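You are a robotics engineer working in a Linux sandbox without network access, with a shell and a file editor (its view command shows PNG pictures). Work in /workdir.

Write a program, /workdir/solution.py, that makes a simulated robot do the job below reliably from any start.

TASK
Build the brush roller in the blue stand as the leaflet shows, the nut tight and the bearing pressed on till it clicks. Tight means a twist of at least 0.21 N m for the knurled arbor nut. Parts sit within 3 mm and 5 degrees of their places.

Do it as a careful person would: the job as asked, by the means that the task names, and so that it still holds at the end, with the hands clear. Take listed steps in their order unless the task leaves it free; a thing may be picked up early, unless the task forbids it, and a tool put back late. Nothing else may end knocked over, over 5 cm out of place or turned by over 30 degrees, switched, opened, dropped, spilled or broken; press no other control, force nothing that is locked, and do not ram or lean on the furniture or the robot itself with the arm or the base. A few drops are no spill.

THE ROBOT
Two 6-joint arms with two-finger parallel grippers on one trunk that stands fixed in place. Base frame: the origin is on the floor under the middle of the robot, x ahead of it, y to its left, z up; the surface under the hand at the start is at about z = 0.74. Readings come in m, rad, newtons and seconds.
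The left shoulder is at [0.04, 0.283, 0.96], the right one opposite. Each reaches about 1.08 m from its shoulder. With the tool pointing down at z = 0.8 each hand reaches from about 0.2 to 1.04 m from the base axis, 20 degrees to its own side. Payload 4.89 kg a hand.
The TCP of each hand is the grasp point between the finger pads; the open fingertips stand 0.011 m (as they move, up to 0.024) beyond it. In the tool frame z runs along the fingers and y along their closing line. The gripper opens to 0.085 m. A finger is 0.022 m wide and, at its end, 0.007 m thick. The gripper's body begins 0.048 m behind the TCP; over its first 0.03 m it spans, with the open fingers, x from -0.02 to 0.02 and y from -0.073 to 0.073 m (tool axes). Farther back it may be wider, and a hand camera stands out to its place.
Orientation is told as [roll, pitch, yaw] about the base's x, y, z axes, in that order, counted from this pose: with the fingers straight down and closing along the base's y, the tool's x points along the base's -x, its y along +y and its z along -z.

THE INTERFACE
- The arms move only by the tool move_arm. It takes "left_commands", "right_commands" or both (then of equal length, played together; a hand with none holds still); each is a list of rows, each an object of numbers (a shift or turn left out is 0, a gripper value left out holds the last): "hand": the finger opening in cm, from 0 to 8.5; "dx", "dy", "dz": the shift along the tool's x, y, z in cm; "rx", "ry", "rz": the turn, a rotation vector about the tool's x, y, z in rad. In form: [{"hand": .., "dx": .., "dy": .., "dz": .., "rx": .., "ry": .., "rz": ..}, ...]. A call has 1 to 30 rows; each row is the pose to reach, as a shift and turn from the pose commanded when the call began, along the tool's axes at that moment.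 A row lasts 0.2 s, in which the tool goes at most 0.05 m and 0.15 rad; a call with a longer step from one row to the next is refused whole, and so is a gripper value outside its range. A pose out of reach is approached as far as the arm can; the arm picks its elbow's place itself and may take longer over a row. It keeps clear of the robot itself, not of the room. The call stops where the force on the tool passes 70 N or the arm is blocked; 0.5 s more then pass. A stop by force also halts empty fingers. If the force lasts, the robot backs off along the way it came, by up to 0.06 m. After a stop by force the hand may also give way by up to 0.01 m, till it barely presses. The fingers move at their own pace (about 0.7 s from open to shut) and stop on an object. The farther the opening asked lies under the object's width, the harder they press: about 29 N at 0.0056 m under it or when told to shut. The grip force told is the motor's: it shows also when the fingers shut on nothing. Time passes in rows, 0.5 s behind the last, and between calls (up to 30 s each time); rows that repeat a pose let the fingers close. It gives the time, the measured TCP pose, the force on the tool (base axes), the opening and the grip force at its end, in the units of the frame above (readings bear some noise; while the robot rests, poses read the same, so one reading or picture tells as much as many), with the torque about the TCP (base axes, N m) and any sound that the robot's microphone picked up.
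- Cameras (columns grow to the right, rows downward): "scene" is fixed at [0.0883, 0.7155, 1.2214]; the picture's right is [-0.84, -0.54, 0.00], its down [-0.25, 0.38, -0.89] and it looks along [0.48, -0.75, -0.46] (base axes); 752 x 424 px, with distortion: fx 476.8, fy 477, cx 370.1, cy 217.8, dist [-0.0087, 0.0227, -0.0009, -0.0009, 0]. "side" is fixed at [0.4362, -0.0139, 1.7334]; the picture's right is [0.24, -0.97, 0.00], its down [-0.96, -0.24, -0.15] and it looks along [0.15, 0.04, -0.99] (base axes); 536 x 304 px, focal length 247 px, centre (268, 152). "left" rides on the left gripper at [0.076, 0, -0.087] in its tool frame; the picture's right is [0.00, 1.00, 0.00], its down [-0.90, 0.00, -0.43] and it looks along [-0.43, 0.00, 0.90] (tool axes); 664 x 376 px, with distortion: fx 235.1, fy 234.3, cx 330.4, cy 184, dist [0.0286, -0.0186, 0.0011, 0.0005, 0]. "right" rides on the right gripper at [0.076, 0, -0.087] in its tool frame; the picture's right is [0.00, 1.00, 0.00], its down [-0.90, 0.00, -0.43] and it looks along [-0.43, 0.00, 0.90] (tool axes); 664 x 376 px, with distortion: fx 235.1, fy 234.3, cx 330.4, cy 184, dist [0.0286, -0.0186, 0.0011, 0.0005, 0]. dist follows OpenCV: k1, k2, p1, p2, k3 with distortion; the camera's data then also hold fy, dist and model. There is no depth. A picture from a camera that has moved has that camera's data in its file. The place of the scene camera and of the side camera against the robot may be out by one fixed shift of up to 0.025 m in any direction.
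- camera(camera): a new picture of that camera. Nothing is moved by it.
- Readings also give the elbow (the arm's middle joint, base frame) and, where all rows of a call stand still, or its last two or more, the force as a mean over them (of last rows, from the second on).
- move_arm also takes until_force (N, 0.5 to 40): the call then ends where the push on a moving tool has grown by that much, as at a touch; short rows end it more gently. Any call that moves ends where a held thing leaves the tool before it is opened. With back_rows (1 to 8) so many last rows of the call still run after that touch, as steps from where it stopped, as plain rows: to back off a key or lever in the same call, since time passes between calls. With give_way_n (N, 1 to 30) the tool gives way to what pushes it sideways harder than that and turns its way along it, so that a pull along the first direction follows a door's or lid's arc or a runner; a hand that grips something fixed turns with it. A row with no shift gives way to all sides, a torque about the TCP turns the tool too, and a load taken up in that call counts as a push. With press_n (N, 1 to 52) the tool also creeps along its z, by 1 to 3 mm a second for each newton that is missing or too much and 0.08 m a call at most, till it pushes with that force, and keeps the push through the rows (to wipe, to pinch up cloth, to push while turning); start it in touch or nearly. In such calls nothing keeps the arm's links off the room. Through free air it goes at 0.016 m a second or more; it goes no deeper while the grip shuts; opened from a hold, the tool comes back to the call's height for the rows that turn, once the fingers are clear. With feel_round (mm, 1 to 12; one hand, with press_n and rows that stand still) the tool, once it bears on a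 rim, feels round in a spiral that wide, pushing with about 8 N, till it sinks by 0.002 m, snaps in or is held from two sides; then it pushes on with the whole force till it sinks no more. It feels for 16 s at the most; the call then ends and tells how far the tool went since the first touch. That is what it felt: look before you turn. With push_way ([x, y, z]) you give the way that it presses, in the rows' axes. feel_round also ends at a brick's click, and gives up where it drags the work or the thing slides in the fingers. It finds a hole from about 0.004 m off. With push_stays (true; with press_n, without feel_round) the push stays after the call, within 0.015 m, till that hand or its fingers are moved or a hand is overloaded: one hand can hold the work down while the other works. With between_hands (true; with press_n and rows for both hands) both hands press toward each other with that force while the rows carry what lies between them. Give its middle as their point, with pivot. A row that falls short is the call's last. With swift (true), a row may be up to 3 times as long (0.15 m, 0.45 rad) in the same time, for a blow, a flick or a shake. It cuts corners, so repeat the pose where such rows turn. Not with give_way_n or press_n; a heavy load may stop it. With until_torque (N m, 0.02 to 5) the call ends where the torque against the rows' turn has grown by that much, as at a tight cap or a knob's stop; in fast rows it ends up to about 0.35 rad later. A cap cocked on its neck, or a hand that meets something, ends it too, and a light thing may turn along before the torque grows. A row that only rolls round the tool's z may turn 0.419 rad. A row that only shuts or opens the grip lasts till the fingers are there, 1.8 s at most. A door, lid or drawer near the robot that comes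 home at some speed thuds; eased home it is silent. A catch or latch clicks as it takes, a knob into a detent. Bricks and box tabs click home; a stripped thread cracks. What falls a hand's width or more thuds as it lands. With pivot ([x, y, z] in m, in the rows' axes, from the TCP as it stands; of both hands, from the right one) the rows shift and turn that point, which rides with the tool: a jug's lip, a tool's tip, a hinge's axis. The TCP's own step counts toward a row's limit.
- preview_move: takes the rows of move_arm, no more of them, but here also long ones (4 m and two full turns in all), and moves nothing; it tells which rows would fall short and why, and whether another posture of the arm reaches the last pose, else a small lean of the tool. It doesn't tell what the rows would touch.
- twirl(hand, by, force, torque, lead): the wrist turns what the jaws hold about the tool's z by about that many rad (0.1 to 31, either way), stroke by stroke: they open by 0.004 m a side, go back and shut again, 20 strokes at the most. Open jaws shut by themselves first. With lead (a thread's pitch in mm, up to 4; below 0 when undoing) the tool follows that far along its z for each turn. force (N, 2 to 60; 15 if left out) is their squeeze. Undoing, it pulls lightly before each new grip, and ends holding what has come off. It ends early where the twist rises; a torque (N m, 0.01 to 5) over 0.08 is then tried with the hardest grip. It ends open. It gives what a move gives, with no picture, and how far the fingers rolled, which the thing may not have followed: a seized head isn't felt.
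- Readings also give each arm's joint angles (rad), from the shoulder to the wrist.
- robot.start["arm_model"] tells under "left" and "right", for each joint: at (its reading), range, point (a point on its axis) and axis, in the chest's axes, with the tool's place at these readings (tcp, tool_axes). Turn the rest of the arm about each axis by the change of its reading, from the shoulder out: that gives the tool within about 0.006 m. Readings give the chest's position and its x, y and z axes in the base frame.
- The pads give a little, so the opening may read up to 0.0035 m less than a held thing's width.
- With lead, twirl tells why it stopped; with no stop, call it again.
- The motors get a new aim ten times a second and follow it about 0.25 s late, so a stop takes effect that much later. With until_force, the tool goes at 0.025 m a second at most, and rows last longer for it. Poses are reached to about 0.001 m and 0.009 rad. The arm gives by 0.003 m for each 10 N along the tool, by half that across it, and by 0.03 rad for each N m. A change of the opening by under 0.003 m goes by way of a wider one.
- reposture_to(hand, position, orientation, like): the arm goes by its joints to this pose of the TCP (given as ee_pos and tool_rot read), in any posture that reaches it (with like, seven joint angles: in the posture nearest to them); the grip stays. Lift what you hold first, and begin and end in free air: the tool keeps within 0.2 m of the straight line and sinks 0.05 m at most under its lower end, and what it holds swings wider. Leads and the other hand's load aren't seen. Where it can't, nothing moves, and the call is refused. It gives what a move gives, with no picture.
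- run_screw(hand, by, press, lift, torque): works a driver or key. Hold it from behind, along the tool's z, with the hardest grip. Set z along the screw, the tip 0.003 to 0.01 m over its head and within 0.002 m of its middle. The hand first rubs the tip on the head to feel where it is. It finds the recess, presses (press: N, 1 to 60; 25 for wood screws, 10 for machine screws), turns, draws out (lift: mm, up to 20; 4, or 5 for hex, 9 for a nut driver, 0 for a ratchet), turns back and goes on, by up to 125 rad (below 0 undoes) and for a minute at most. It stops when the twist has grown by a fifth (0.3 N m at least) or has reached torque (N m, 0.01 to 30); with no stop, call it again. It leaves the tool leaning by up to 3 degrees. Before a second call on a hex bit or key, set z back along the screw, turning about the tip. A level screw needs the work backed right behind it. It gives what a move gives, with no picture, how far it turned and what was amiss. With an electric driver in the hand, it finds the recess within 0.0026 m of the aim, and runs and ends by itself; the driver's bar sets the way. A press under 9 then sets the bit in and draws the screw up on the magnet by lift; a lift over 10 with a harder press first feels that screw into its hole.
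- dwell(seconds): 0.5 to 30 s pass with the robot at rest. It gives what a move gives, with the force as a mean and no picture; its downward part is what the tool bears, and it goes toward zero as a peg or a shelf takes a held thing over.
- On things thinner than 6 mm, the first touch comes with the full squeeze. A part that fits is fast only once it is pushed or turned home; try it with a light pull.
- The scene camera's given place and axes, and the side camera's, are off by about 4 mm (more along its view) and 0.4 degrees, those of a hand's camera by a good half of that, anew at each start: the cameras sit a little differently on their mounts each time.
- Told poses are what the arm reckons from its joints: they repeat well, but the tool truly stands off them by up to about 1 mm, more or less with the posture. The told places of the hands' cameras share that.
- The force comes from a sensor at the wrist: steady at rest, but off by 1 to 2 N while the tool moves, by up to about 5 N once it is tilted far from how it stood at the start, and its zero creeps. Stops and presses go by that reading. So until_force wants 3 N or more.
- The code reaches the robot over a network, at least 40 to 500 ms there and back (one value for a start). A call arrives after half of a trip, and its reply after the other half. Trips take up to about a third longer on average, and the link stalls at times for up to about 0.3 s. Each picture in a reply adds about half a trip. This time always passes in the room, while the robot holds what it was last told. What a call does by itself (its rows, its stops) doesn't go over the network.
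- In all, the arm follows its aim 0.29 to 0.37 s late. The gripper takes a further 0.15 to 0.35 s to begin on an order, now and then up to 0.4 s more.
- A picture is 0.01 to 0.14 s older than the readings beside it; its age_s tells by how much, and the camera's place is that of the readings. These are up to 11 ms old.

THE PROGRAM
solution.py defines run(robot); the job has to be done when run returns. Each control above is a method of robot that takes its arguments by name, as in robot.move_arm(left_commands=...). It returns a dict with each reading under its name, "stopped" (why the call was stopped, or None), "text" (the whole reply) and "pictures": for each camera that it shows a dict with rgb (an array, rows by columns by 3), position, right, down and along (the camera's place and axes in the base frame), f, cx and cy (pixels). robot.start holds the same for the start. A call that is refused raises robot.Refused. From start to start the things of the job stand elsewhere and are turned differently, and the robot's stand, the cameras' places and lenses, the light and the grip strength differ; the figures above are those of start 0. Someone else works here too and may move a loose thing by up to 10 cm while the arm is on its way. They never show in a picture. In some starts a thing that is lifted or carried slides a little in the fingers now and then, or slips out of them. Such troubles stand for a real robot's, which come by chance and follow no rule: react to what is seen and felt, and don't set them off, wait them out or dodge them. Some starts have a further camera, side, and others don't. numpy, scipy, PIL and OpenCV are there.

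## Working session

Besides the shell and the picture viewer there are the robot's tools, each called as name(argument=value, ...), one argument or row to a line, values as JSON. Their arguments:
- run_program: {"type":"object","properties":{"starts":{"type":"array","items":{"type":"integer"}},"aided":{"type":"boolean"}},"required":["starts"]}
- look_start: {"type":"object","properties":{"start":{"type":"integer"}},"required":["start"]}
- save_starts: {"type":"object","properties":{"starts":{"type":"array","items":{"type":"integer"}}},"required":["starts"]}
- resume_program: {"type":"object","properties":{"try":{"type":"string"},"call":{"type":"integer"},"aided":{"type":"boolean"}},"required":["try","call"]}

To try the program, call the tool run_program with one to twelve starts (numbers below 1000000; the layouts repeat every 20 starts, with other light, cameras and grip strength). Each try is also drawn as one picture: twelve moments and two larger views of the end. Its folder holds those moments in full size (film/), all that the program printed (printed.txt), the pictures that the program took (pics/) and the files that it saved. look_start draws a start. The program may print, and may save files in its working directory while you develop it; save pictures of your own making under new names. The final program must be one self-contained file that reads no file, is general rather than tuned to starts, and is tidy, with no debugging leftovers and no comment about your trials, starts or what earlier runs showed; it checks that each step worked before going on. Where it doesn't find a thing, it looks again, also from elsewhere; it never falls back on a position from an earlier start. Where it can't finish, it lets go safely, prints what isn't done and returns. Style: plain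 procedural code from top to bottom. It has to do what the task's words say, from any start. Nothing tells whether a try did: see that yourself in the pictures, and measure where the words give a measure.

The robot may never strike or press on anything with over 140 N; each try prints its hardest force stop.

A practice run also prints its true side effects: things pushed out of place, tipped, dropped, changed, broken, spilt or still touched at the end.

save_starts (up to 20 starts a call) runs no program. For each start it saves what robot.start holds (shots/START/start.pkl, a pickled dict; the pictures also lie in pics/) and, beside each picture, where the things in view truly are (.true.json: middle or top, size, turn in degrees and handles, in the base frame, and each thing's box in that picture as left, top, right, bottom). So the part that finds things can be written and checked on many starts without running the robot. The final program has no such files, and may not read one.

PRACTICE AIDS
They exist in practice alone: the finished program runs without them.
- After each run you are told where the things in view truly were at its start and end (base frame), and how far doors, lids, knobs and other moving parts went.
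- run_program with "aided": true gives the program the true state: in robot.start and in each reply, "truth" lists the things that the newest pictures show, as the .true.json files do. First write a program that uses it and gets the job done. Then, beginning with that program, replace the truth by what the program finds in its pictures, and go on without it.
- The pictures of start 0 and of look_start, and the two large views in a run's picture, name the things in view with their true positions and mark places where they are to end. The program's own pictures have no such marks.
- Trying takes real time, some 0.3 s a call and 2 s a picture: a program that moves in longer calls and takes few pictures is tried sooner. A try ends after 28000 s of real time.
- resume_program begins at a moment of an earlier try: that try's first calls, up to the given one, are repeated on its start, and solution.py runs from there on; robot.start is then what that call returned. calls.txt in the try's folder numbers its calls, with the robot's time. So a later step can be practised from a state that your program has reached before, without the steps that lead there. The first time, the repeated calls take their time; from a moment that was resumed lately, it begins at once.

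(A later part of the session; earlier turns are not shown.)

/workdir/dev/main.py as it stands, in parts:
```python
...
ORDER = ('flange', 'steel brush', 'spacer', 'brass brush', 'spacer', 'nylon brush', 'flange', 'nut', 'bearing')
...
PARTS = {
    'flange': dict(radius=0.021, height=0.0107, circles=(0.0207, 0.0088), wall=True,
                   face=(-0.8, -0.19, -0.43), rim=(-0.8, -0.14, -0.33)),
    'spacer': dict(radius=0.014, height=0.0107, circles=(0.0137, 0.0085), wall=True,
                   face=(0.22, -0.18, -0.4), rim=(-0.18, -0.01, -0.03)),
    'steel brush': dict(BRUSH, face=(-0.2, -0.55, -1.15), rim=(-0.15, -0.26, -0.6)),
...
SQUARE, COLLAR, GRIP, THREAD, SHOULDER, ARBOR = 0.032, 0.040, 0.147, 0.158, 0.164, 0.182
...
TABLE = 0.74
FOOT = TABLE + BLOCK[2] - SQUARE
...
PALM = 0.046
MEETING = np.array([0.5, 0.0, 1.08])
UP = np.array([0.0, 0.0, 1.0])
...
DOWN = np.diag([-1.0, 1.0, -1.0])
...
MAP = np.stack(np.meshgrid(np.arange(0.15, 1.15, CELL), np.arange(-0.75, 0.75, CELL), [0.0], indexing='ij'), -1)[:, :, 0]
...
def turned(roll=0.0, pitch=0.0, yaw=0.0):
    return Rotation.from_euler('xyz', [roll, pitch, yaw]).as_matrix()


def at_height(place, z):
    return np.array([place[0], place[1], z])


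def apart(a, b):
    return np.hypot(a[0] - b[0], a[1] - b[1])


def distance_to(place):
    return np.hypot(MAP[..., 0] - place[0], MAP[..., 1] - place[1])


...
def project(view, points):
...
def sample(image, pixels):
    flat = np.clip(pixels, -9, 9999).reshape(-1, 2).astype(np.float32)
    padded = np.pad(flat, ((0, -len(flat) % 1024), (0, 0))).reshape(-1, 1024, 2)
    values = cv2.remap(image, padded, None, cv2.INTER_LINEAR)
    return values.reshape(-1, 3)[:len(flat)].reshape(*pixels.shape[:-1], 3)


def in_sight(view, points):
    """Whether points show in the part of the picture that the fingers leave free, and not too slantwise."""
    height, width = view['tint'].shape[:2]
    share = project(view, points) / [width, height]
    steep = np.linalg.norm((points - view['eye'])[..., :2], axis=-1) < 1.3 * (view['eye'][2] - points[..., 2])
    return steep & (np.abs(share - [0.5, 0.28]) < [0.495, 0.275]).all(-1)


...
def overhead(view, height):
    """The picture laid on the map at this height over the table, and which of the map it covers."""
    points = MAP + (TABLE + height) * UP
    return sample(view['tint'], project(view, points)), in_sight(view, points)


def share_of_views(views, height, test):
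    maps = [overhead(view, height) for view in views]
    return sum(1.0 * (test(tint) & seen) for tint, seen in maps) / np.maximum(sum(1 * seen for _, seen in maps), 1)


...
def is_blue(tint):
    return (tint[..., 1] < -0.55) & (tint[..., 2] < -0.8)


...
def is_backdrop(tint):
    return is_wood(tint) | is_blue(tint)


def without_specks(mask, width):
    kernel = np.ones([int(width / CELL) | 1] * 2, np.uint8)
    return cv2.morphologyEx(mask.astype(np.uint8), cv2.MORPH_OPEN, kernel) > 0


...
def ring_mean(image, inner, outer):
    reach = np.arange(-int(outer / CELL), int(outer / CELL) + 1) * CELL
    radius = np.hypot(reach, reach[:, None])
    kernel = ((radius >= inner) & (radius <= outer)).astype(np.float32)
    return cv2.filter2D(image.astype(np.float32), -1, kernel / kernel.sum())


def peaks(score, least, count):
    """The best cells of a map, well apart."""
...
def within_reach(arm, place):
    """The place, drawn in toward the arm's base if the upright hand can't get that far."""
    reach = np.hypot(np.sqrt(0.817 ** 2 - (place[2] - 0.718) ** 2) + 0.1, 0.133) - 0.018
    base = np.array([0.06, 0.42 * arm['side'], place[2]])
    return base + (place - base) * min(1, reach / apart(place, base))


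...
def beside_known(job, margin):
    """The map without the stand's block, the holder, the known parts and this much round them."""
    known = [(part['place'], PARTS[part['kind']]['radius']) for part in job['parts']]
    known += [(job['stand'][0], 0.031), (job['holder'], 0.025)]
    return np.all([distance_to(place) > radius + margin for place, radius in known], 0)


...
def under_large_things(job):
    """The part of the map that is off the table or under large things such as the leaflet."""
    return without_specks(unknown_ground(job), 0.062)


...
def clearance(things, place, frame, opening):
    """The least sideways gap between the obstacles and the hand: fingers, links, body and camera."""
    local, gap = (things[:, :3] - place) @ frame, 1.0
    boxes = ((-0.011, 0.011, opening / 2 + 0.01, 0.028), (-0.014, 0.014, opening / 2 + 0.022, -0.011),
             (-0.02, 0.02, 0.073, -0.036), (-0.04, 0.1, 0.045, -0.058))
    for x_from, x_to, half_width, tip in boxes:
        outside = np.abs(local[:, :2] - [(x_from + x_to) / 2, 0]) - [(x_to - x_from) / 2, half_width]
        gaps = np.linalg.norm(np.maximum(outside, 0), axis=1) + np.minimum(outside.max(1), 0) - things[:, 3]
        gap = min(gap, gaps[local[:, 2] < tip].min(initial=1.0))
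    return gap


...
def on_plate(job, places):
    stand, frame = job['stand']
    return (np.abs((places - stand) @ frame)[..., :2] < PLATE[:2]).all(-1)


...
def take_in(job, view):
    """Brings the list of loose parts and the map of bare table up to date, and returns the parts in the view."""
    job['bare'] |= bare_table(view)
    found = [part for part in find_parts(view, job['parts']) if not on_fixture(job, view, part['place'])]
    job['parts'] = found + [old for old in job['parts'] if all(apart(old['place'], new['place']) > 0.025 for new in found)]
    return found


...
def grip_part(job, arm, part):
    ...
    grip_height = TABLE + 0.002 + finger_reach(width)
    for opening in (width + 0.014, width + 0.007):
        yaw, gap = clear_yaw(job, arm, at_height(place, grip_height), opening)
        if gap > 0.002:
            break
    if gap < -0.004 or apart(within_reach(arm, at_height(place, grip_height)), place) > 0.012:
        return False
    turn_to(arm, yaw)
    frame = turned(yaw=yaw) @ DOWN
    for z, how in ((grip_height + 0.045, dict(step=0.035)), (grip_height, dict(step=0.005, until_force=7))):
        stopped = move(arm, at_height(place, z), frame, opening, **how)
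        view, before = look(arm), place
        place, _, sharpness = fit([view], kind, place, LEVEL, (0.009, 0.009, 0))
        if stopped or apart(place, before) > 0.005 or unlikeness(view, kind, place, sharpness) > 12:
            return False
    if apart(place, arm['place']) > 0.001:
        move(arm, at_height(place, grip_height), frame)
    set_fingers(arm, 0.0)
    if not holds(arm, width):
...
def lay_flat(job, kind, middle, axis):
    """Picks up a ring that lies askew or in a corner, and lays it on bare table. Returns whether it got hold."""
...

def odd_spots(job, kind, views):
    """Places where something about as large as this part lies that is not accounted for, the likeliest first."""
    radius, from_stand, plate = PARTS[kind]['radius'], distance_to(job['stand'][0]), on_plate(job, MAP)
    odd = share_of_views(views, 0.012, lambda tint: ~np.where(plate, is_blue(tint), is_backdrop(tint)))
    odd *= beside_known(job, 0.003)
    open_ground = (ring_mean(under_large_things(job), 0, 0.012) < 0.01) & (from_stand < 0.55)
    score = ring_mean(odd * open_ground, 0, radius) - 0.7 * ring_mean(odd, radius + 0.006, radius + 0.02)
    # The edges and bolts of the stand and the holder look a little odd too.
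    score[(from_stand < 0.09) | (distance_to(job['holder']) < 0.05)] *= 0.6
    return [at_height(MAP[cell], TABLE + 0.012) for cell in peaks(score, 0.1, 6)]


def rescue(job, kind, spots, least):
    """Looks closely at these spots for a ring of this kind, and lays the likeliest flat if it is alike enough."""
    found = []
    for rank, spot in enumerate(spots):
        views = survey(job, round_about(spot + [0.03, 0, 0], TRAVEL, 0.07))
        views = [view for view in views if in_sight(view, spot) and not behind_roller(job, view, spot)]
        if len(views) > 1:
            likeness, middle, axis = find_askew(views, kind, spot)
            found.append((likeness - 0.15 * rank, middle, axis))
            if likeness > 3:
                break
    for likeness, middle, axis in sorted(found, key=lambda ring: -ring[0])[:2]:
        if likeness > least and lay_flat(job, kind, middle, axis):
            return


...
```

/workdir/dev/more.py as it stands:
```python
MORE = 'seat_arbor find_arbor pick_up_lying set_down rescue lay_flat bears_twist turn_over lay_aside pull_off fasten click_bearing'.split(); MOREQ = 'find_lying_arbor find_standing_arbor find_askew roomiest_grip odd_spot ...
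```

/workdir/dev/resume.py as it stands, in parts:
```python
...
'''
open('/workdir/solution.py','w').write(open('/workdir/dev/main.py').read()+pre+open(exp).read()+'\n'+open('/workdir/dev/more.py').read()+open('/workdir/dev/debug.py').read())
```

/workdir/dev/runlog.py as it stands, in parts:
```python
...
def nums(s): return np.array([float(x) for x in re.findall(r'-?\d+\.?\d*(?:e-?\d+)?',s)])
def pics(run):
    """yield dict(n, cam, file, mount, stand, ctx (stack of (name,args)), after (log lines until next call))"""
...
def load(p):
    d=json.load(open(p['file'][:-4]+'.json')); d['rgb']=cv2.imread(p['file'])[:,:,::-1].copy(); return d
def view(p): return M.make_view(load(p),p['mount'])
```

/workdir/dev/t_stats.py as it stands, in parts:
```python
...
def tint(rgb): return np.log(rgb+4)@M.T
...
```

```bash
cd /workdir && sed -n 693,738p runs/030_start79/log.txt | cut -c1-300
```

```text
 615.2          find_askew ((. . . .) nut) -> (3.323 [542.6 199.8 755.1] [-627.9   23.7  777.9])
 615.2          lay_flat (nut [542.6 199.8 755.1] [-627.9   23.7  777.9])
 625.0            #331 move_ l [542.1 199.6 985.2] [0.2 0.  0.1] F [0.3 0.4 0.4] Tz 0.01 w 45.2 0.1  
 625.0            roomiest_grip (nut [542.6 199.8 755.1]) -> ([530.4 199.5 768.7] R[-180.    25.8 -178.6] -0.001504)
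 626.9            #332 move_ l [425.8 197.7 984.9] [  0.  -25.7   1.5] F [ 0.5  0.5 -0.6] Tz -0.03 w 45.2 0.0  
 632.8            #333 move_ l [478.  198.1 877. ] [  0.  -25.6   1.5] F [-1.2  0.7 -0.8] Tz -0.04 w 45.2 0.2 {'until_force': 5} 
 638.8            #334 move_ l [530.6 199.3 769.5] [  0.  -25.6   1.5] F [-0.4  0.1 -0.2] Tz 0.01 w 45.2 0.1 {'until_force': 5} 
 640.7            #335 move_ l [530.4 199.2 768.5] [ -0.1 -25.6   1.5] F [-0.8  0.4  0.1] Tz -0.03 w 32.6 32.5  
 646.5            #336 move_ l [478.4 198.4 876.3] [  0.  -25.6   1.5] F [ 0.2  0.9 -1.6] Tz -0.06 w 32.6 33.3 {'until_force': 12} 
 652.7            #337 move_ l [425.4 196.5 985.3] [  0.1 -26.    0.9] F [ 0.3  0.2 -2.5] Tz -0.02 w 32.6 33.0 {'until_force': 12} 
 652.7            lay_aside (left nut ([-5.2  0.  17.4] R[180.   0. 180.]))
 652.7              bare_spot () -> [470. 450. 740.]
 652.7              set_down (left)
 655.9                #338 move_ l [469.9 450.1 984.9] [ 0.  -0.1 -0.3] F [ 0.7  0.3 -0.4] Tz 0.02 w 32.6 33.0  
 657.4                #339 move_ l [465.2 450.8 984.4] [ 0.  -0.1 -0.3] F [ 0.9  0.2 -0.5] Tz 0.01 w 32.6 33.0  
 661.5                #340 move_ l [465.  450.5 923.5] [ 0.  -0.2 -0.3] F [0.5 0.9 0.4] Tz 0.01 w 0.0 26.4 {'until_force': 5} heard: thud | stopped in row 18 (left hand): the held thing left the tool; the commanded pose is now the measured one
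 663.1                #341 move_ l [465.  450.5 923.6] [ 0.  -0.1 -0.3] F [0.6 0.1 0.7] Tz 0.01 w 13.9 0.0  
 664.4                #342 move_ l [465.1 450.4 985.4] [ 0.  -0.2 -0.3] F [ 0.5 -0.3 -0.4] Tz 0.0 w 13.9 0.1  
 666.6                #343 move_ l [465.2 450.4 985.4] [ 0.  -0.2 -0.3] F [ 0.5  0.3 -0.1] Tz 0.0 w 85.3 0.0  
 666.6          lay_flat -> True
 667.9        #344 move_ l [484.8 450.  984.5] [ 0.  -0.1 -0.3] F [-0.3 -0.4  0. ] Tz 0.01 w 85.3 0.0  
 667.9        #345 PIC left
 667.9             TRUTH knurled arbor nut [0.45, 0.45, 0.757] yaw 93.0 tilt 90 [0.734, 0.779]
 667.9        take_in () -> ()
 667.9        survey (((0.36 -0.25 1.02 0) (0.8 -0.35 1.02 0.3) (0.64 -0.12 1.02 0) (0.64 0.1 1.02 0) (0.8 0.4 1.02 0.3) (0.36 0.25 1.02 0)))
 670.4          #346 move_ l [ 449.8  450.3 1060.1] [-0.1 -0.2  0.2] F [-0.3  0.3 -0.1] Tz 0.0 w 85.3 0.0  
 672.4          #347 move_ r [ 361.3 -250.  1019.5] [ 0.  -0.1 -0.2] F [ 0.  -0.2 -0.1] Tz 0.01 w 85.3 0.0  
 672.4          #348 PIC right
 676.0          #349 move_ r [ 800.7 -350.9 1019.3] [  0.1 -16.9  -0.2] F [ 0.2 -0.6  0.2] Tz 0.0 w 85.3 0.1  
 676.0          #350 PIC right
 678.8          #351 move_ r [ 640.8 -120.  1020.4] [-0.1 -0.2  0. ] F [-0.3  0.1  0. ] Tz 0.01 w 85.3 0.0  
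 678.8          #352 PIC right
 681.9          #353 move_ r [ 449.9 -450.  1059.6] [ 0.  -0.2  0. ] F [-0.2  0.4 -0.1] Tz -0.01 w 85.3 0.2  
 684.8          #354 move_ l [ 640.1   99.9 1019.5] [ 0.  -0.1  0.2] F [ 0.5  0.  -0.6] Tz 0.01 w 85.3 0.0  
 684.8          #355 PIC left
 687.7          #356 move_ l [ 800.4  400.4 1019.6] [ -0.2 -16.8   0. ] F [-0.2  0.7 -0.6] Tz -0.02 w 85.3 0.1  
 687.7          #357 PIC left
 691.3          #358 move_ l [ 360.4  250.1 1019.7] [0.1 0.  0.2] F [1.  0.2 0.3] Tz 0.01 w 85.3 0.1  
 691.3          #359 PIC left
 691.3        survey -> (. . . . . .)
 691.3        take_in () -> ()
 691.3        take_in () -> ()
 691.3        take_in () -> (bearing[594.   15.3 750. ]0.9)
 691.3        take_in () -> (bearing[592.7  16.  750. ]0.3)
 691.3        take_in () -> ()
 691.3        take_in () -> ()
```

```bash
cd /workdir && cat > dev/t_edge.py <<'EOF'
import sys,pickle,time; sys.path.insert(0,'/workdir/dev')
from main import *
from runlog import *
np.set_printoptions(precision=2,suppress=True,linewidth=200)
run='030_start79'; t0=600
L=open(f'/workdir/runs/{run}/log.txt').read().split('\n'); P={p['n']:p for p in pics(run)}
i=next(i for i,l in enumerate(L) if 'odd_spots' in l and float(l.split()[0])>t0)
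ps=[P[int(re.search(r'#(\d+)',l)[1])] for l in L[:i] if ' PIC ' in l][-16:]
V=[view(p) for p in ps]
def rough(view):
    t=view['tint'][...,0]
    return np.abs(t-cv2.GaussianBlur(t,(0,0),3))
num=0;den=0;dk=0
for v in V:
    pts=MAP+(TABLE+0.012)*UP; seen=in_sight(v,pts)
    r=sample(np.dstack([rough(v),v['tint'][...,0],v['tint'][...,1]]),project(v,pts))
    num=num+r*seen[...,None]; den=den+seen
E=num/np.maximum(den,1)[...,None]
im=np.hstack([np.clip(E[...,0]*2500,0,255),np.clip(128+E[...,1]*250,0,255)]).astype(np.uint8)[::-1,::-1]
cv2.imwrite('/tmp/m.png',im)
c=np.unravel_index(distance_to((.45,.45)).argmin(),MAP.shape[:2]); print(den[c],ring_mean(E[...,0],0,.016)[c],ring_mean(E[...,1],0,.016)[c])
EOF
python3 dev/t_edge.py
```

```text
6 0.039553545 -0.13277729
```

View /tmp/m.png

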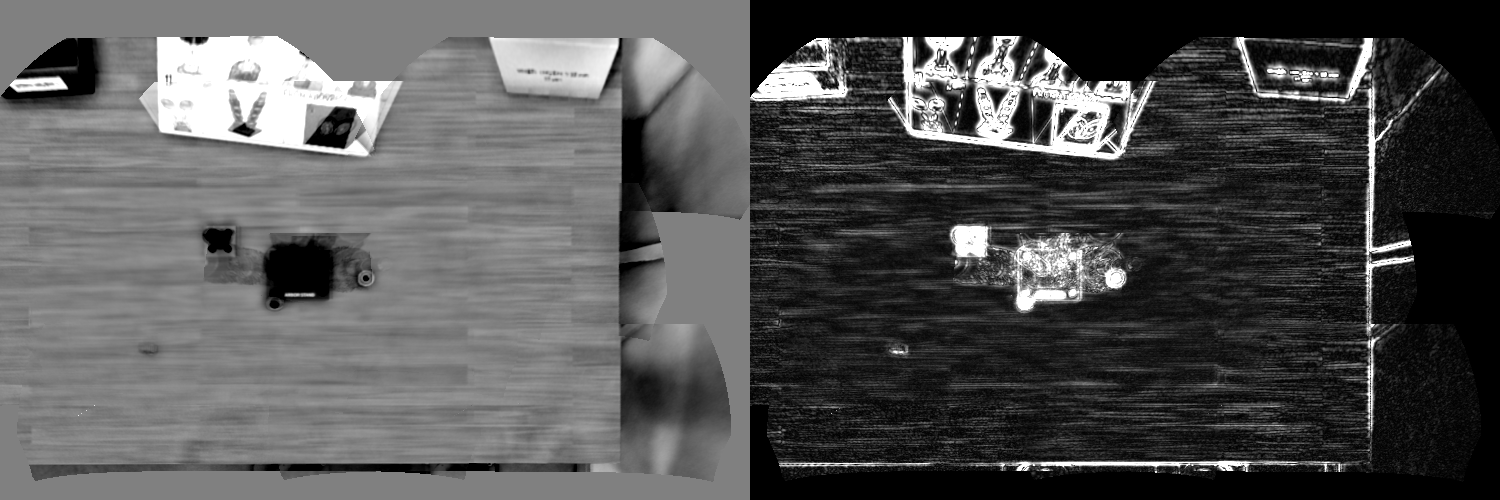

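```bash
cd /workdir && sed -i 's/t0=600/t0=800/' dev/t_edge.py && python3 dev/t_edge.py
```

```text
3 0.09624776 -0.3153933
```

View /tmp/m.png

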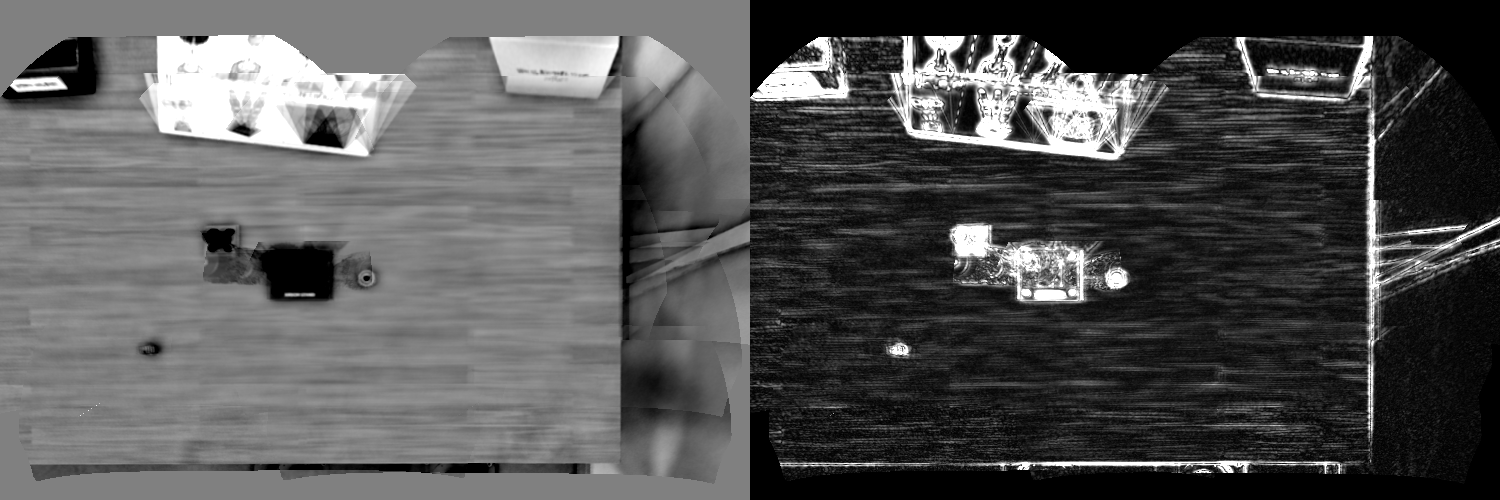

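```bash
cd /workdir && ls -la /tmp/cases*.pkl; nproc; cat > dev/t_odd7.py <<'EOF'
import sys,pickle,time; sys.path.insert(0,'/workdir/dev')
from main import *
import main as M
from runlog import *
from multiprocessing import Pool
cv2.setNumThreads(1)
np.set_printoptions(precision=0,suppress=True,linewidth=200)
C=[c for c in pickle.load(open('/tmp/cases3.pkl','rb')) if c['run'].startswith('022')]
def add(run,t0,kind,centre):
    L=open(f'/workdir/runs/{run}/log.txt').read().split('\n'); P={p['n']:p for p in pics(run)}
    i=next(i for i,l in enumerate(L) if 'odd_spots' in l and float(l.split()[0])>t0)
    D=[m for m in (re.search(r'DROP (.*?) (plate|holder) \[.*?\] stand \[(.*?)\] R\[(.*?)\] holder \[(.*?)\]',l) for l in L[:i]) if m][-1]
    n_on=sum('put_on -> ' in l for l in L[:i])
    job=dict(stand=(nums(D[3])/1000,turned(yaw=np.radians(nums(D[4])[2]))),holder=nums(D[5])/1000,stack=FOOT+COLLAR+sum(PARTS[k]['height'] for k in ORDER[:n_on]),parts=[],bare=np.zeros(MAP.shape[:2],bool))
    C.append(dict(run=run,kind=kind,centre=np.array(centre),job=job,pics=[P[int(re.search(r'#(\d+)',l)[1])] for l in L[:i] if ' PIC ' in l][-16:]))
add('026_start64',580,'nut',(.708,.237)); add('026_start72',1300,'bearing',(.695,-.047)); add('026_start77',1000,'nut',(.576,.102)); add('026_start77',1200,'nut',(.576,.102))
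add('026_start73',400,'flange',(.698,.058)); add('026_start74',800,'bearing',(.710,.194)); add('026_start76',900,'bearing',(.673,.072)); add('026_start78',300,'spacer',(.645,.282)); add('026_start61',550,'spacer',(.663,.160))
add('030_start79',800,'nut',(.45,.45)); add('030_start79',1000,'nut',(.45,.45))
def f(k):
    c=C[k]; job=c['job']; kind=c['kind']; V=[view(p) for p in c['pics']]
    if 'woods' in c: job['bare']=np.any([without_specks(np.unpackbits(w)[:MAP[...,0].size].reshape(MAP.shape[:2]),0.018) for w in c['woods']],0)
    else:
        for v in V: take_in(job,v)
    job['parts']=[p for p in job['parts'] if apart(p['place'],c['centre'])>0.02]
    maps=[overhead(v,0.012) for v in V]
    return dict(run=c['run'],kind=kind,centre=c['centre'],job=job,maps=[(t.astype(np.float16),s) for t,s in maps])
for k in range(len(C)):
    pickle.dump(f(k),open(f'/tmp/odd_{k:02d}.pkl','wb'))
print(len(C))
EOF
time python3 dev/t_odd7.py; df -h /tmp | tail -1
```

```text
-rw-r--r-- 1 agent agent   9514973 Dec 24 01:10 /tmp/cases.pkl
-rw-r--r-- 1 agent agent 587049764 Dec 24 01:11 /tmp/cases2.pkl
-rw-r--r-- 1 agent agent  99567613 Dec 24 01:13 /tmp/cases3.pkl
2
21
/dev/vda        252G  8.1G   74G  10% /
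real	2m50.019s
user	2m29.717s
sys	0m20.365s
```

```bash
cd /workdir && cat > dev/t_odd8.py <<'EOF'
import sys,pickle,glob; sys.path.insert(0,'/workdir/dev')
from main import *
np.set_printoptions(precision=0,suppress=True,linewidth=220)
def share(maps,test): return sum(1.0*(test(t)&s) for t,s in maps)/np.maximum(sum(1*s for _,s in maps),1)
for fn in sorted(glob.glob('/tmp/odd_*.pkl')):
    c=pickle.load(open(fn,'rb')); job,kind=c['job'],c['kind']; maps=[(t.astype(np.float32),s) for t,s in c['maps']]
    radius, from_stand, plate = PARTS[kind]['radius'], distance_to(job['stand'][0]), on_plate(job, MAP)
    near=(from_stand < 0.09) | (distance_to(job['holder']) < 0.05)
    base=share(maps, lambda tint: ~np.where(plate, is_blue(tint), is_backdrop(tint)))
    dark=share(maps, lambda tint: ~np.where(plate, is_blue(tint), is_backdrop(tint)) | (~near & (tint[...,0]<-0.25)))
    large=under_large_things(job); bk=beside_known(job, 0.003)
    print(fn[-6:-4],c['run'],kind,c['centre'][:2]*1000)
    for name,odd,mg in (('base',base,0.012),('dark',dark,0.012),('dark30',dark,0.03)):
        odd=odd*bk
        og=(ring_mean(large,0,mg)<0.01)&(from_stand<0.55)
        score = ring_mean(odd * og, 0, radius) - 0.7 * ring_mean(odd, radius + 0.006, radius + 0.02)
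        score[near]*=0.6
        print('    %-7s'%name,' '.join(('*%.2f*'%score[k] if apart(MAP[k],c['centre'])<0.02 else '%.2f%s'%(score[k],MAP[k][:2]*100)) for k in peaks(score,0.1,6)))
EOF
time python3 dev/t_odd8.py
```

```text
00 022_start60 flange [578. 119.]
    base    *0.31* 0.23[64.  1.] 0.21[64. 10.] 0.20[64. 17.] 0.18[55.  5.] 0.17[59. 14.]
    dark    *0.34* *0.29* 0.23[64.  1.] 0.21[64. 10.] 0.20[64. 17.] 0.18[55.  5.]
    dark30  *0.34* *0.29* 0.23[64.  1.] 0.21[64. 10.] 0.20[64. 17.] 0.18[55.  5.]
01 022_start60 flange [578. 119.]
    base    *0.32* 0.23[64.  1.] 0.21[64. 10.] 0.20[64. 17.] 0.18[56.  5.] 0.17[59. 14.]
    dark    *0.34* *0.29* 0.29[106. -14.] 0.23[64.  1.] 0.21[64. 10.] 0.20[64. 17.]
    dark30  *0.34* *0.29* 0.23[64.  1.] 0.21[64. 10.] 0.20[64. 17.] 0.18[56.  5.]
02 022_start61 spacer [665. 159.]
    base    *0.42* 0.29[74. 23.] 0.24[74. 29.] 0.24[60. 11.] 0.22[60.  8.] 0.21[68. 14.]
    dark    0.44[103. -17.] *0.42* 0.31[106. -17.] 0.28[74. 23.] 0.27[100. -17.] 0.24[74. 29.]
    dark30  *0.42* 0.28[74. 23.] 0.24[74. 29.] 0.24[75. 38.] 0.24[60. 11.] 0.22[60.  8.]
03 022_start61 spacer [665. 159.]
    base    *0.42* 0.29[74. 23.] 0.24[74. 29.] 0.24[60. 11.] 0.22[68. 14.] 0.21[70. 24.]
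    dark    0.51[105. -17.] *0.42* 0.29[74. 23.] 0.27[102. -17.] 0.24[75. 38.] 0.24[74. 29.]
    dark30  *0.42* 0.33[105. -18.] 0.29[74. 23.] 0.24[75. 38.] 0.24[74. 29.] 0.24[60. 11.]
04 022_start64 spacer [796. 239.]
    base    *0.76* 0.26[74. 13.] 0.26[70. 14.] 0.26[74. 19.] 0.25[60. -1.] 0.24[60.  1.]
    dark    *0.89* 0.32[103. -26.] 0.26[74. 13.] 0.26[70. 14.] 0.26[74. 19.] 0.25[60. -1.]
    dark30  *0.89* 0.26[74. 13.] 0.26[70. 14.] 0.26[74. 19.] 0.25[60. -1.] 0.24[ 75. -36.]
05 022_start64 spacer [796. 239.]
    base    *0.76* 0.27[70. 14.] 0.26[74. 13.] 0.26[74. 19.] 0.25[60.  1.] 0.24[60. -2.]
    dark    *0.88* 0.27[70. 14.] 0.26[74. 13.] 0.26[74. 19.] 0.25[60.  1.] 0.24[60. -2.]
    dark30  *0.88* 0.27[70. 14.] 0.26[74. 13.] 0.26[74. 19.] 0.25[60.  1.] 0.24[60. -2.]
06 022_start70 spacer [739.  80.]
    base    *0.50* 0.26[61. -4.] 0.25[74. 13.] 0.24[60. -7.] 0.23[70.  9.] 0.23[68. -0.]
    dark    *0.55* 0.33[105. -30.] 0.26[61. -4.] 0.25[74. 13.] 0.25[107. -29.] 0.24[60. -7.]
    dark30  *0.55* 0.26[61. -4.] 0.25[74. 13.] 0.24[60. -7.] 0.23[70.  9.] 0.23[68. -0.]
07 022_start70 spacer [561. -92.]
    base    *0.64* 0.29[74.  8.] 0.25[74. 13.] 0.25[60. -4.] 0.24[70.  9.] 0.23[60. -7.]
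    dark    *0.68* 0.33[105. -30.] 0.28[74.  8.] 0.26[107. -29.] 0.25[74. 13.] 0.25[60. -4.]
    dark30  *0.68* 0.28[74.  8.] 0.25[74. 13.] 0.25[60. -4.] 0.24[70.  9.] 0.23[60. -7.]
08 022_start70 spacer [561. -92.]
    base    *0.63* 0.28[74.  8.] 0.26[61. -4.] 0.25[74. 13.] 0.24[61. -7.] 0.24[70.  9.]
    dark    *0.69* 0.46[107. -30.] 0.36[104. -30.] 0.28[74.  8.] 0.26[61. -4.] 0.25[74. 13.]
    dark30  *0.69* 0.28[74.  8.] 0.26[61. -4.] 0.25[74. 13.] 0.24[61. -7.] 0.24[70.  9.]
09 022_start71 spacer [544.  27.]
    base    *0.50* 0.32[ 99. -18.] 0.30[69. 13.] 0.28[64. 14.] 0.26[64. -4.] 0.25[55.  0.]
    dark    *0.50* 0.32[ 99. -18.] 0.30[69. 13.] 0.28[64. 14.] 0.26[64. -4.] 0.25[55.  0.]
    dark30  *0.50* 0.30[69. 13.] 0.28[64. 14.] 0.26[64. -4.] 0.25[55.  0.] 0.25[69. 19.]
10 026_start64 nut [708. 237.]
    base    *0.48* 0.21[74. 19.] 0.21[61. -0.] 0.20[74. 13.] 0.20[69. -5.] 0.20[67.  5.]
    dark    *0.66* 0.21[73. 18.] 0.21[61. -0.] 0.20[74. 13.] 0.20[69. -5.] 0.20[67.  5.]
    dark30  *0.66* 0.21[73. 18.] 0.21[61. -0.] 0.20[74. 13.] 0.20[69. -5.] 0.20[67.  5.]
11 026_start72 bearing [695. -47.]
    base    *0.41* 0.24[73. 13.] 0.24[68.  0.] 0.22[74.  8.] 0.21[60. -5.] 0.19[ 69. -10.]
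    dark    *0.41* 0.24[73. 13.] 0.24[68.  0.] 0.22[74.  8.] 0.21[60. -5.] 0.20[ 68. -16.]
    dark30  *0.41* 0.24[73. 13.] 0.24[68.  0.] 0.22[74.  8.] 0.21[60. -5.] 0.20[ 68. -16.]
12 026_start77 nut [576. 102.]
    base    *0.31* 0.24[64.  2.] 0.22[69. 19.] 0.21[56.  5.] 0.20[64.  8.] 0.19[65.  4.]
    dark    0.74[106. -22.] 0.60[107. -19.] 0.46[ 98. -20.] 0.38[ 96. -20.] *0.31* 0.24[64.  2.]
    dark30  0.34[106. -22.] *0.31* 0.24[64.  2.] 0.22[69. 19.] 0.21[56.  5.] 0.20[ 56. -33.]
13 026_start77 nut [576. 102.]
    base    *0.44* 0.26[64.  0.] 0.24[69. 19.] 0.22[56.  5.] 0.21[65.  4.] 0.20[61.  0.]
    dark    0.71[106. -22.] 0.58[107. -19.] *0.44* 0.26[64.  0.] 0.23[69. 19.] 0.22[56.  5.]
    dark30  *0.44* 0.31[106. -22.] 0.26[64.  0.] 0.23[69. 19.] 0.22[56.  5.] 0.21[65.  4.]
14 026_start73 flange [698.  58.]
    base    *0.51* 0.28[68. 14.] 0.22[66. 16.] 0.22[68. 23.] 0.21[63. 15.] 0.19[68.  5.]
    dark    *0.50* 0.40[105. -18.] 0.28[68. 14.] 0.22[66. 16.] 0.22[68. 23.] 0.21[63. 15.]
    dark30  *0.50* 0.28[68. 14.] 0.22[66. 16.] 0.22[68. 23.] 0.21[63. 15.] 0.19[68.  5.]
15 026_start74 bearing [710. 194.]
    base    *0.52* 0.22[68. 15.] 0.21[68. 23.] 0.21[60. 11.] 0.20[74. 23.] 0.20[69.  5.]
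    dark    *0.68* 0.22[68. 15.] 0.22[68. 23.] 0.21[60. 11.] 0.20[69.  5.] 0.19[74. 23.]
    dark30  *0.68* 0.22[68. 15.] 0.22[68. 23.] 0.21[60. 11.] 0.20[69.  5.] 0.19[74. 23.]
16 026_start76 bearing [673.  72.]
    base    *0.43* 0.23[74. 14.] 0.22[99. 14.] 0.21[69. -5.] 0.21[69. 14.] 0.20[73. 18.]
    dark    *0.47* *0.33* 0.23[74. 14.] 0.22[99. 14.] 0.21[69. -5.] 0.21[69. 14.]
    dark30  *0.47* *0.33* 0.23[74. 14.] 0.22[99. 14.] 0.21[69. -5.] 0.21[69. 14.]
17 026_start78 spacer [645. 282.]
    base    *0.40* 0.28[69. 23.] 0.27[65. 23.] 0.25[64. 11.] 0.23[64.  6.] 0.22[69. 29.]
    dark    *0.38* 0.31[107. -16.] 0.30[66. 38.] 0.28[69. 23.] 0.26[65. 23.] 0.25[64. 11.]
    dark30  *0.38* 0.30[66. 38.] 0.28[69. 23.] 0.26[65. 23.] 0.25[64. 11.] 0.23[64.  6.]
18 026_start61 spacer [663. 160.]
    base    *0.42* 0.28[74. 23.] 0.25[60. 11.] 0.23[74. 29.] 0.22[68. 14.] 0.21[69.  5.]
    dark    0.49[104. -17.] *0.42* 0.36[107. -17.] 0.28[74. 23.] 0.25[60. 11.] 0.24[75. 38.]
    dark30  *0.42* 0.28[74. 23.] 0.25[60. 11.] 0.24[75. 38.] 0.23[74. 29.] 0.22[68. 14.]
19 030_start79 nut [450. 450.]
    base    0.27[98. -4.] 0.25[69. 28.] 0.24[64. 18.] 0.23[63. 20.] 0.22[64. 28.] 0.21[60. 20.]
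    dark    *0.62* 0.27[98. -4.] 0.25[69. 28.] 0.24[64. 18.] 0.23[63. 20.] 0.22[64. 28.]
    dark30  *0.62* 0.25[69. 28.] 0.24[64. 18.] 0.23[63. 20.] 0.22[64. 28.] 0.21[60. 20.]
20 030_start79 nut [450. 450.]
    base    0.27[99. -4.] 0.25[64. 18.] 0.25[69. 28.] 0.23[63. 21.] 0.22[64. 29.] 0.21[60. 20.]
    dark    *0.62* 0.27[99. -4.] 0.25[64. 18.] 0.25[69. 28.] 0.23[63. 21.] 0.22[64. 29.]
    dark30  *0.62* 0.25[64. 18.] 0.25[69. 28.] 0.23[63. 21.] 0.22[64. 29.] 0.21[60. 20.]
real	0m10.646s
user	0m10.352s
sys	0m0.388s
```

```bash
cd /workdir && python3 - <<'EOF'
s=open('dev/main.py').read()
def rep(a,b):
    global s
    assert s.count(a)==1,a
    s=s.replace(a,b)
rep("(-0.04, 0.1, 0.045, -0.058))","(-0.045, 0.1, 0.045, -0.058))")
rep("""    frame = turned(yaw=yaw) @ DOWN
    for z, how in ((grip_height + 0.045, dict(step=0.035)), (grip_height, dict(step=0.005, until_force=7))):
""","""    frame, gently = turned(yaw=yaw) @ DOWN, dict(step=0.005, until_force=7)
    for z, how in ((grip_height + 0.045, dict(step=0.035) if gap > 0.008 else gently), (grip_height, gently)):
""")
rep("""    radius, from_stand, plate = PARTS[kind]['radius'], distance_to(job['stand'][0]), on_plate(job, MAP)
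    odd = share_of_views(views, 0.012, lambda tint: ~np.where(plate, is_blue(tint), is_backdrop(tint)))
    odd *= beside_known(job, 0.003)
    open_ground = (ring_mean(under_large_things(job), 0, 0.012) < 0.01) & (from_stand < 0.55)
    score = ring_mean(odd * open_ground, 0, radius) - 0.7 * ring_mean(odd, radius + 0.006, radius + 0.02)
    # The edges and bolts of the stand and the holder look a little odd too.
    score[(from_stand < 0.09) | (distance_to(job['holder']) < 0.05)] *= 0.6
    return""","""    radius, from_stand, plate = PARTS[kind]['radius'], distance_to(job['stand'][0]), on_plate(job, MAP)
    by_fixture = (from_stand < 0.09) | (distance_to(job['holder']) < 0.05)

    def is_odd(tint):
        # On its rim the nut has the wood's colour and shows only as a dark patch.
        return ~np.where(plate, is_blue(tint), is_backdrop(tint)) | ((tint[..., 0] < -0.25) & ~by_fixture)

    odd = share_of_views(views, 0.012, is_odd) * beside_known(job, 0.003)
    open_ground = (ring_mean(under_large_things(job), 0, 0.012) < 0.01) & (from_stand < 0.55)
    open_ground &= np.any([distance_to(BASE * [1, arm['side']]) < 0.9 for arm in job['arms']], 0)
    score = ring_mean(odd * open_ground, 0, radius) - 0.7 * ring_mean(odd, radius + 0.006, radius + 0.02)
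    # The edges and bolts of the stand and the holder look a little odd too.
    score[by_fixture] *= 0.6
    return""")
rep("    base = np.array([0.06, 0.42 * arm['side'], place[2]])\n","    base = at_height(BASE * [1, arm['side']], place[2])\n")
rep("MEETING = ","BASE = np.array([0.06, 0.42])\nMEETING = ")
rep('''def odd_spots(job''','''def make_room(job, kind, middle):
    """Lays aside the loose parts that crowd the ring at this place. Returns whether any has gone."""
    reach = PARTS[kind]['radius'] + 0.025
    crowd = [part for part in job['parts'] if apart(part['place'], middle) < reach + PARTS[part['kind']]['radius']]
    if crowd:
        job['parts'].append(dict(kind=kind, place=middle + PARTS[kind]['height'] / 2 * UP, miss=0.0))
    return any([lay_flat(job, part['kind'], (part['place'] + at_height(part['place'], TABLE)) / 2, UP) for part in crowd])


def odd_spots(job''')
rep("        if likeness > least and lay_flat(job, kind, middle, axis):\n","        if likeness > least and (lay_flat(job, kind, middle, axis) or make_room(job, kind, middle)):\n")
open('dev/main.py','w').write(s)
EOF
sed -i "s/rescue lay_flat/rescue make_room lay_flat/" dev/more.py
cat > dev/t_odd9.py <<'EOF'
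import sys,pickle,glob; sys.path.insert(0,'/workdir/dev')
import main as M
from main import *
np.set_printoptions(precision=0,suppress=True,linewidth=220)
M.overhead=lambda v,h:v
for fn in sorted(glob.glob('/tmp/odd_*.pkl')):
    c=pickle.load(open(fn,'rb')); job,kind=c['job'],c['kind']; maps=[(t.astype(np.float32),s) for t,s in c['maps']]
    job['arms']=[dict(side=1),dict(side=-1)]
    print(fn[-6:-4],c['run'],kind,' '.join('**' if apart(s,c['centre'])<0.02 else str(s[:2]*100) for s in odd_spots(job,kind,maps)))
EOF
python3 dev/t_odd9.py; grep -n "rescue\|lay_flat\|roomiest\|find_askew\|DROP" runs/030_start81/log.txt | cut -c1-200 | tail -40
```

```text
00 022_start60 flange ** ** [64.  1.] [64. 10.] [64. 17.] [55.  5.]
01 022_start60 flange ** ** [64.  1.] [64. 10.] [64. 17.] [56.  5.]
02 022_start61 spacer ** [74. 23.] [74. 29.] [75. 38.] [60. 11.] [60.  8.]
03 022_start61 spacer ** [74. 23.] [75. 38.] [74. 29.] [60. 11.] [ 73. -27.]
04 022_start64 spacer ** [74. 13.] [70. 14.] [74. 19.] [60. -1.] [ 75. -36.]
05 022_start64 spacer ** [70. 14.] [74. 13.] [74. 19.] [60.  1.] [60. -2.]
06 022_start70 spacer ** [61. -4.] [74. 13.] [60. -7.] [70.  9.] [68. -0.]
07 022_start70 spacer ** [74.  8.] [74. 13.] [60. -4.] [70.  9.] [60. -7.]
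08 022_start70 spacer ** [74.  8.] [61. -4.] [74. 13.] [61. -7.] [70.  9.]
09 022_start71 spacer ** [69. 13.] [64. 14.] [64. -4.] [55.  0.] [69. 19.]
10 026_start64 nut ** [73. 18.] [61. -0.] [74. 13.] [69. -5.] [67.  5.]
11 026_start72 bearing ** [73. 13.] [68.  0.] [74.  8.] [60. -5.] [ 68. -16.]
12 026_start77 nut ** [64.  2.] [69. 19.] [56.  5.] [ 56. -33.] [64.  8.]
13 026_start77 nut ** [64.  0.] [69. 19.] [56.  5.] [65.  4.] [61.  0.]
14 026_start73 flange ** [68. 14.] [66. 16.] [68. 23.] [63. 15.] [68.  5.]
15 026_start74 bearing ** [68. 15.] [68. 23.] [60. 11.] [69.  5.] [74. 23.]
16 026_start76 bearing ** ** [74. 14.] [69. -5.] [69. 14.] [73. 18.]
17 026_start78 spacer ** [66. 38.] [69. 23.] [65. 23.] [64. 11.] [64.  6.]
18 026_start61 spacer ** [74. 23.] [60. 11.] [75. 38.] [74. 29.] [68. 14.]
19 030_start79 nut ** [69. 28.] [64. 18.] [63. 20.] [64. 28.] [60. 20.]
20 030_start79 nut ** [64. 18.] [69. 28.] [63. 21.] [64. 29.] [60. 20.]
184: 178.4      DROP steel brush holder [731.5 272.6 820. ] stand [650.9 100.4 740. ] R[0.  0.  0.4] holder [718.6 261.1 748. ]
362: 332.7      DROP spacer plate [658.7  37.5 830. ] stand [650.9 100.4 740. ] R[0.  0.  0.4] holder [718.6 261.1 748. ]
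445: 423.8      rescue (spacer ([660.  26. 752.] [738. 236. 752.] [606. 116. 752.] [740. 286. 752.] [606.  88. 752.] [698. 236. 752.]) 1.5)
458: 448.3        find_askew ((. . . .) spacer) -> (4.611 [658.1  25.5 746.4] [-39.8 -39.1 998.4])
459: 448.3        lay_flat (spacer [658.1  25.5 746.4] [-39.8 -39.1 998.4])
461: 460.3          roomiest_grip (spacer [658.1  25.5 746.4]) -> ([657.4  23.  764.2] R[-180.     8.6 -105.3] -0.002629)
469: 483.9        lay_flat -> False
533: 559.2      rescue (spacer ([660.  26. 752.] [738. 236. 752.] [606. 112. 752.] [606.  86. 752.] [740. 286. 752.] [698. 236. 752.]) 1.5)
546: 583.7        find_askew ((. . . .) spacer) -> (4.617 [658.9  24.9 746.2] [ 39.8 -39.1 998.4])
547: 583.7        lay_flat (spacer [658.9  24.9 746.2] [ 39.8 -39.1 998.4])
549: 595.8          roomiest_grip (spacer [658.9  24.9 746.2]) -> ([654.9  18.4 763.3] R[-180.     8.6 -122.3] -0.001275)
557: 618.9        lay_flat -> False
620: 692.6      rescue (spacer ([662.  26. 752.] [738. 236. 752.] [606. 112. 752.] [606.  86. 752.] [740. 286. 752.] [698. 236. 752.]) 1.5)
633: 716.1        find_askew ((. . . .) spacer) -> (4.587 [659.2  25.5 747.5] [  59.9 -103.7  992.8])
634: 716.1        lay_flat (spacer [659.2  25.5 747.5] [  59.9 -103.7  992.8])
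636: 727.0          roomiest_grip (spacer [659.2  25.5 747.5]) -> ([660.1  23.  765.3] R[180.    8.6 -70.8] -0.002834)
644: 750.6        lay_flat -> False
```

```bash
cd /workdir && python3 - <<'EOF'
s=open('dev/main.py').read()
def rep(a,b):
    global s
    assert s.count(a)==1,a
    s=s.replace(a,b)
rep("""        if likeness > least and (lay_flat(job, kind, middle, axis) or make_room(job, kind, middle)):
            return
""","""        if likeness < least or lay_flat(job, kind, middle, axis):
            return
        if make_room(job, kind, middle):
            rescue(job, kind, [middle], least)
            return
""")
open('dev/main.py','w').write(s)
EOF
cat dev/main.py dev/exp_drop3.py dev/more.py dev/debug.py > solution.py; python3 -m py_compile solution.py
```

```text
(no output)
```

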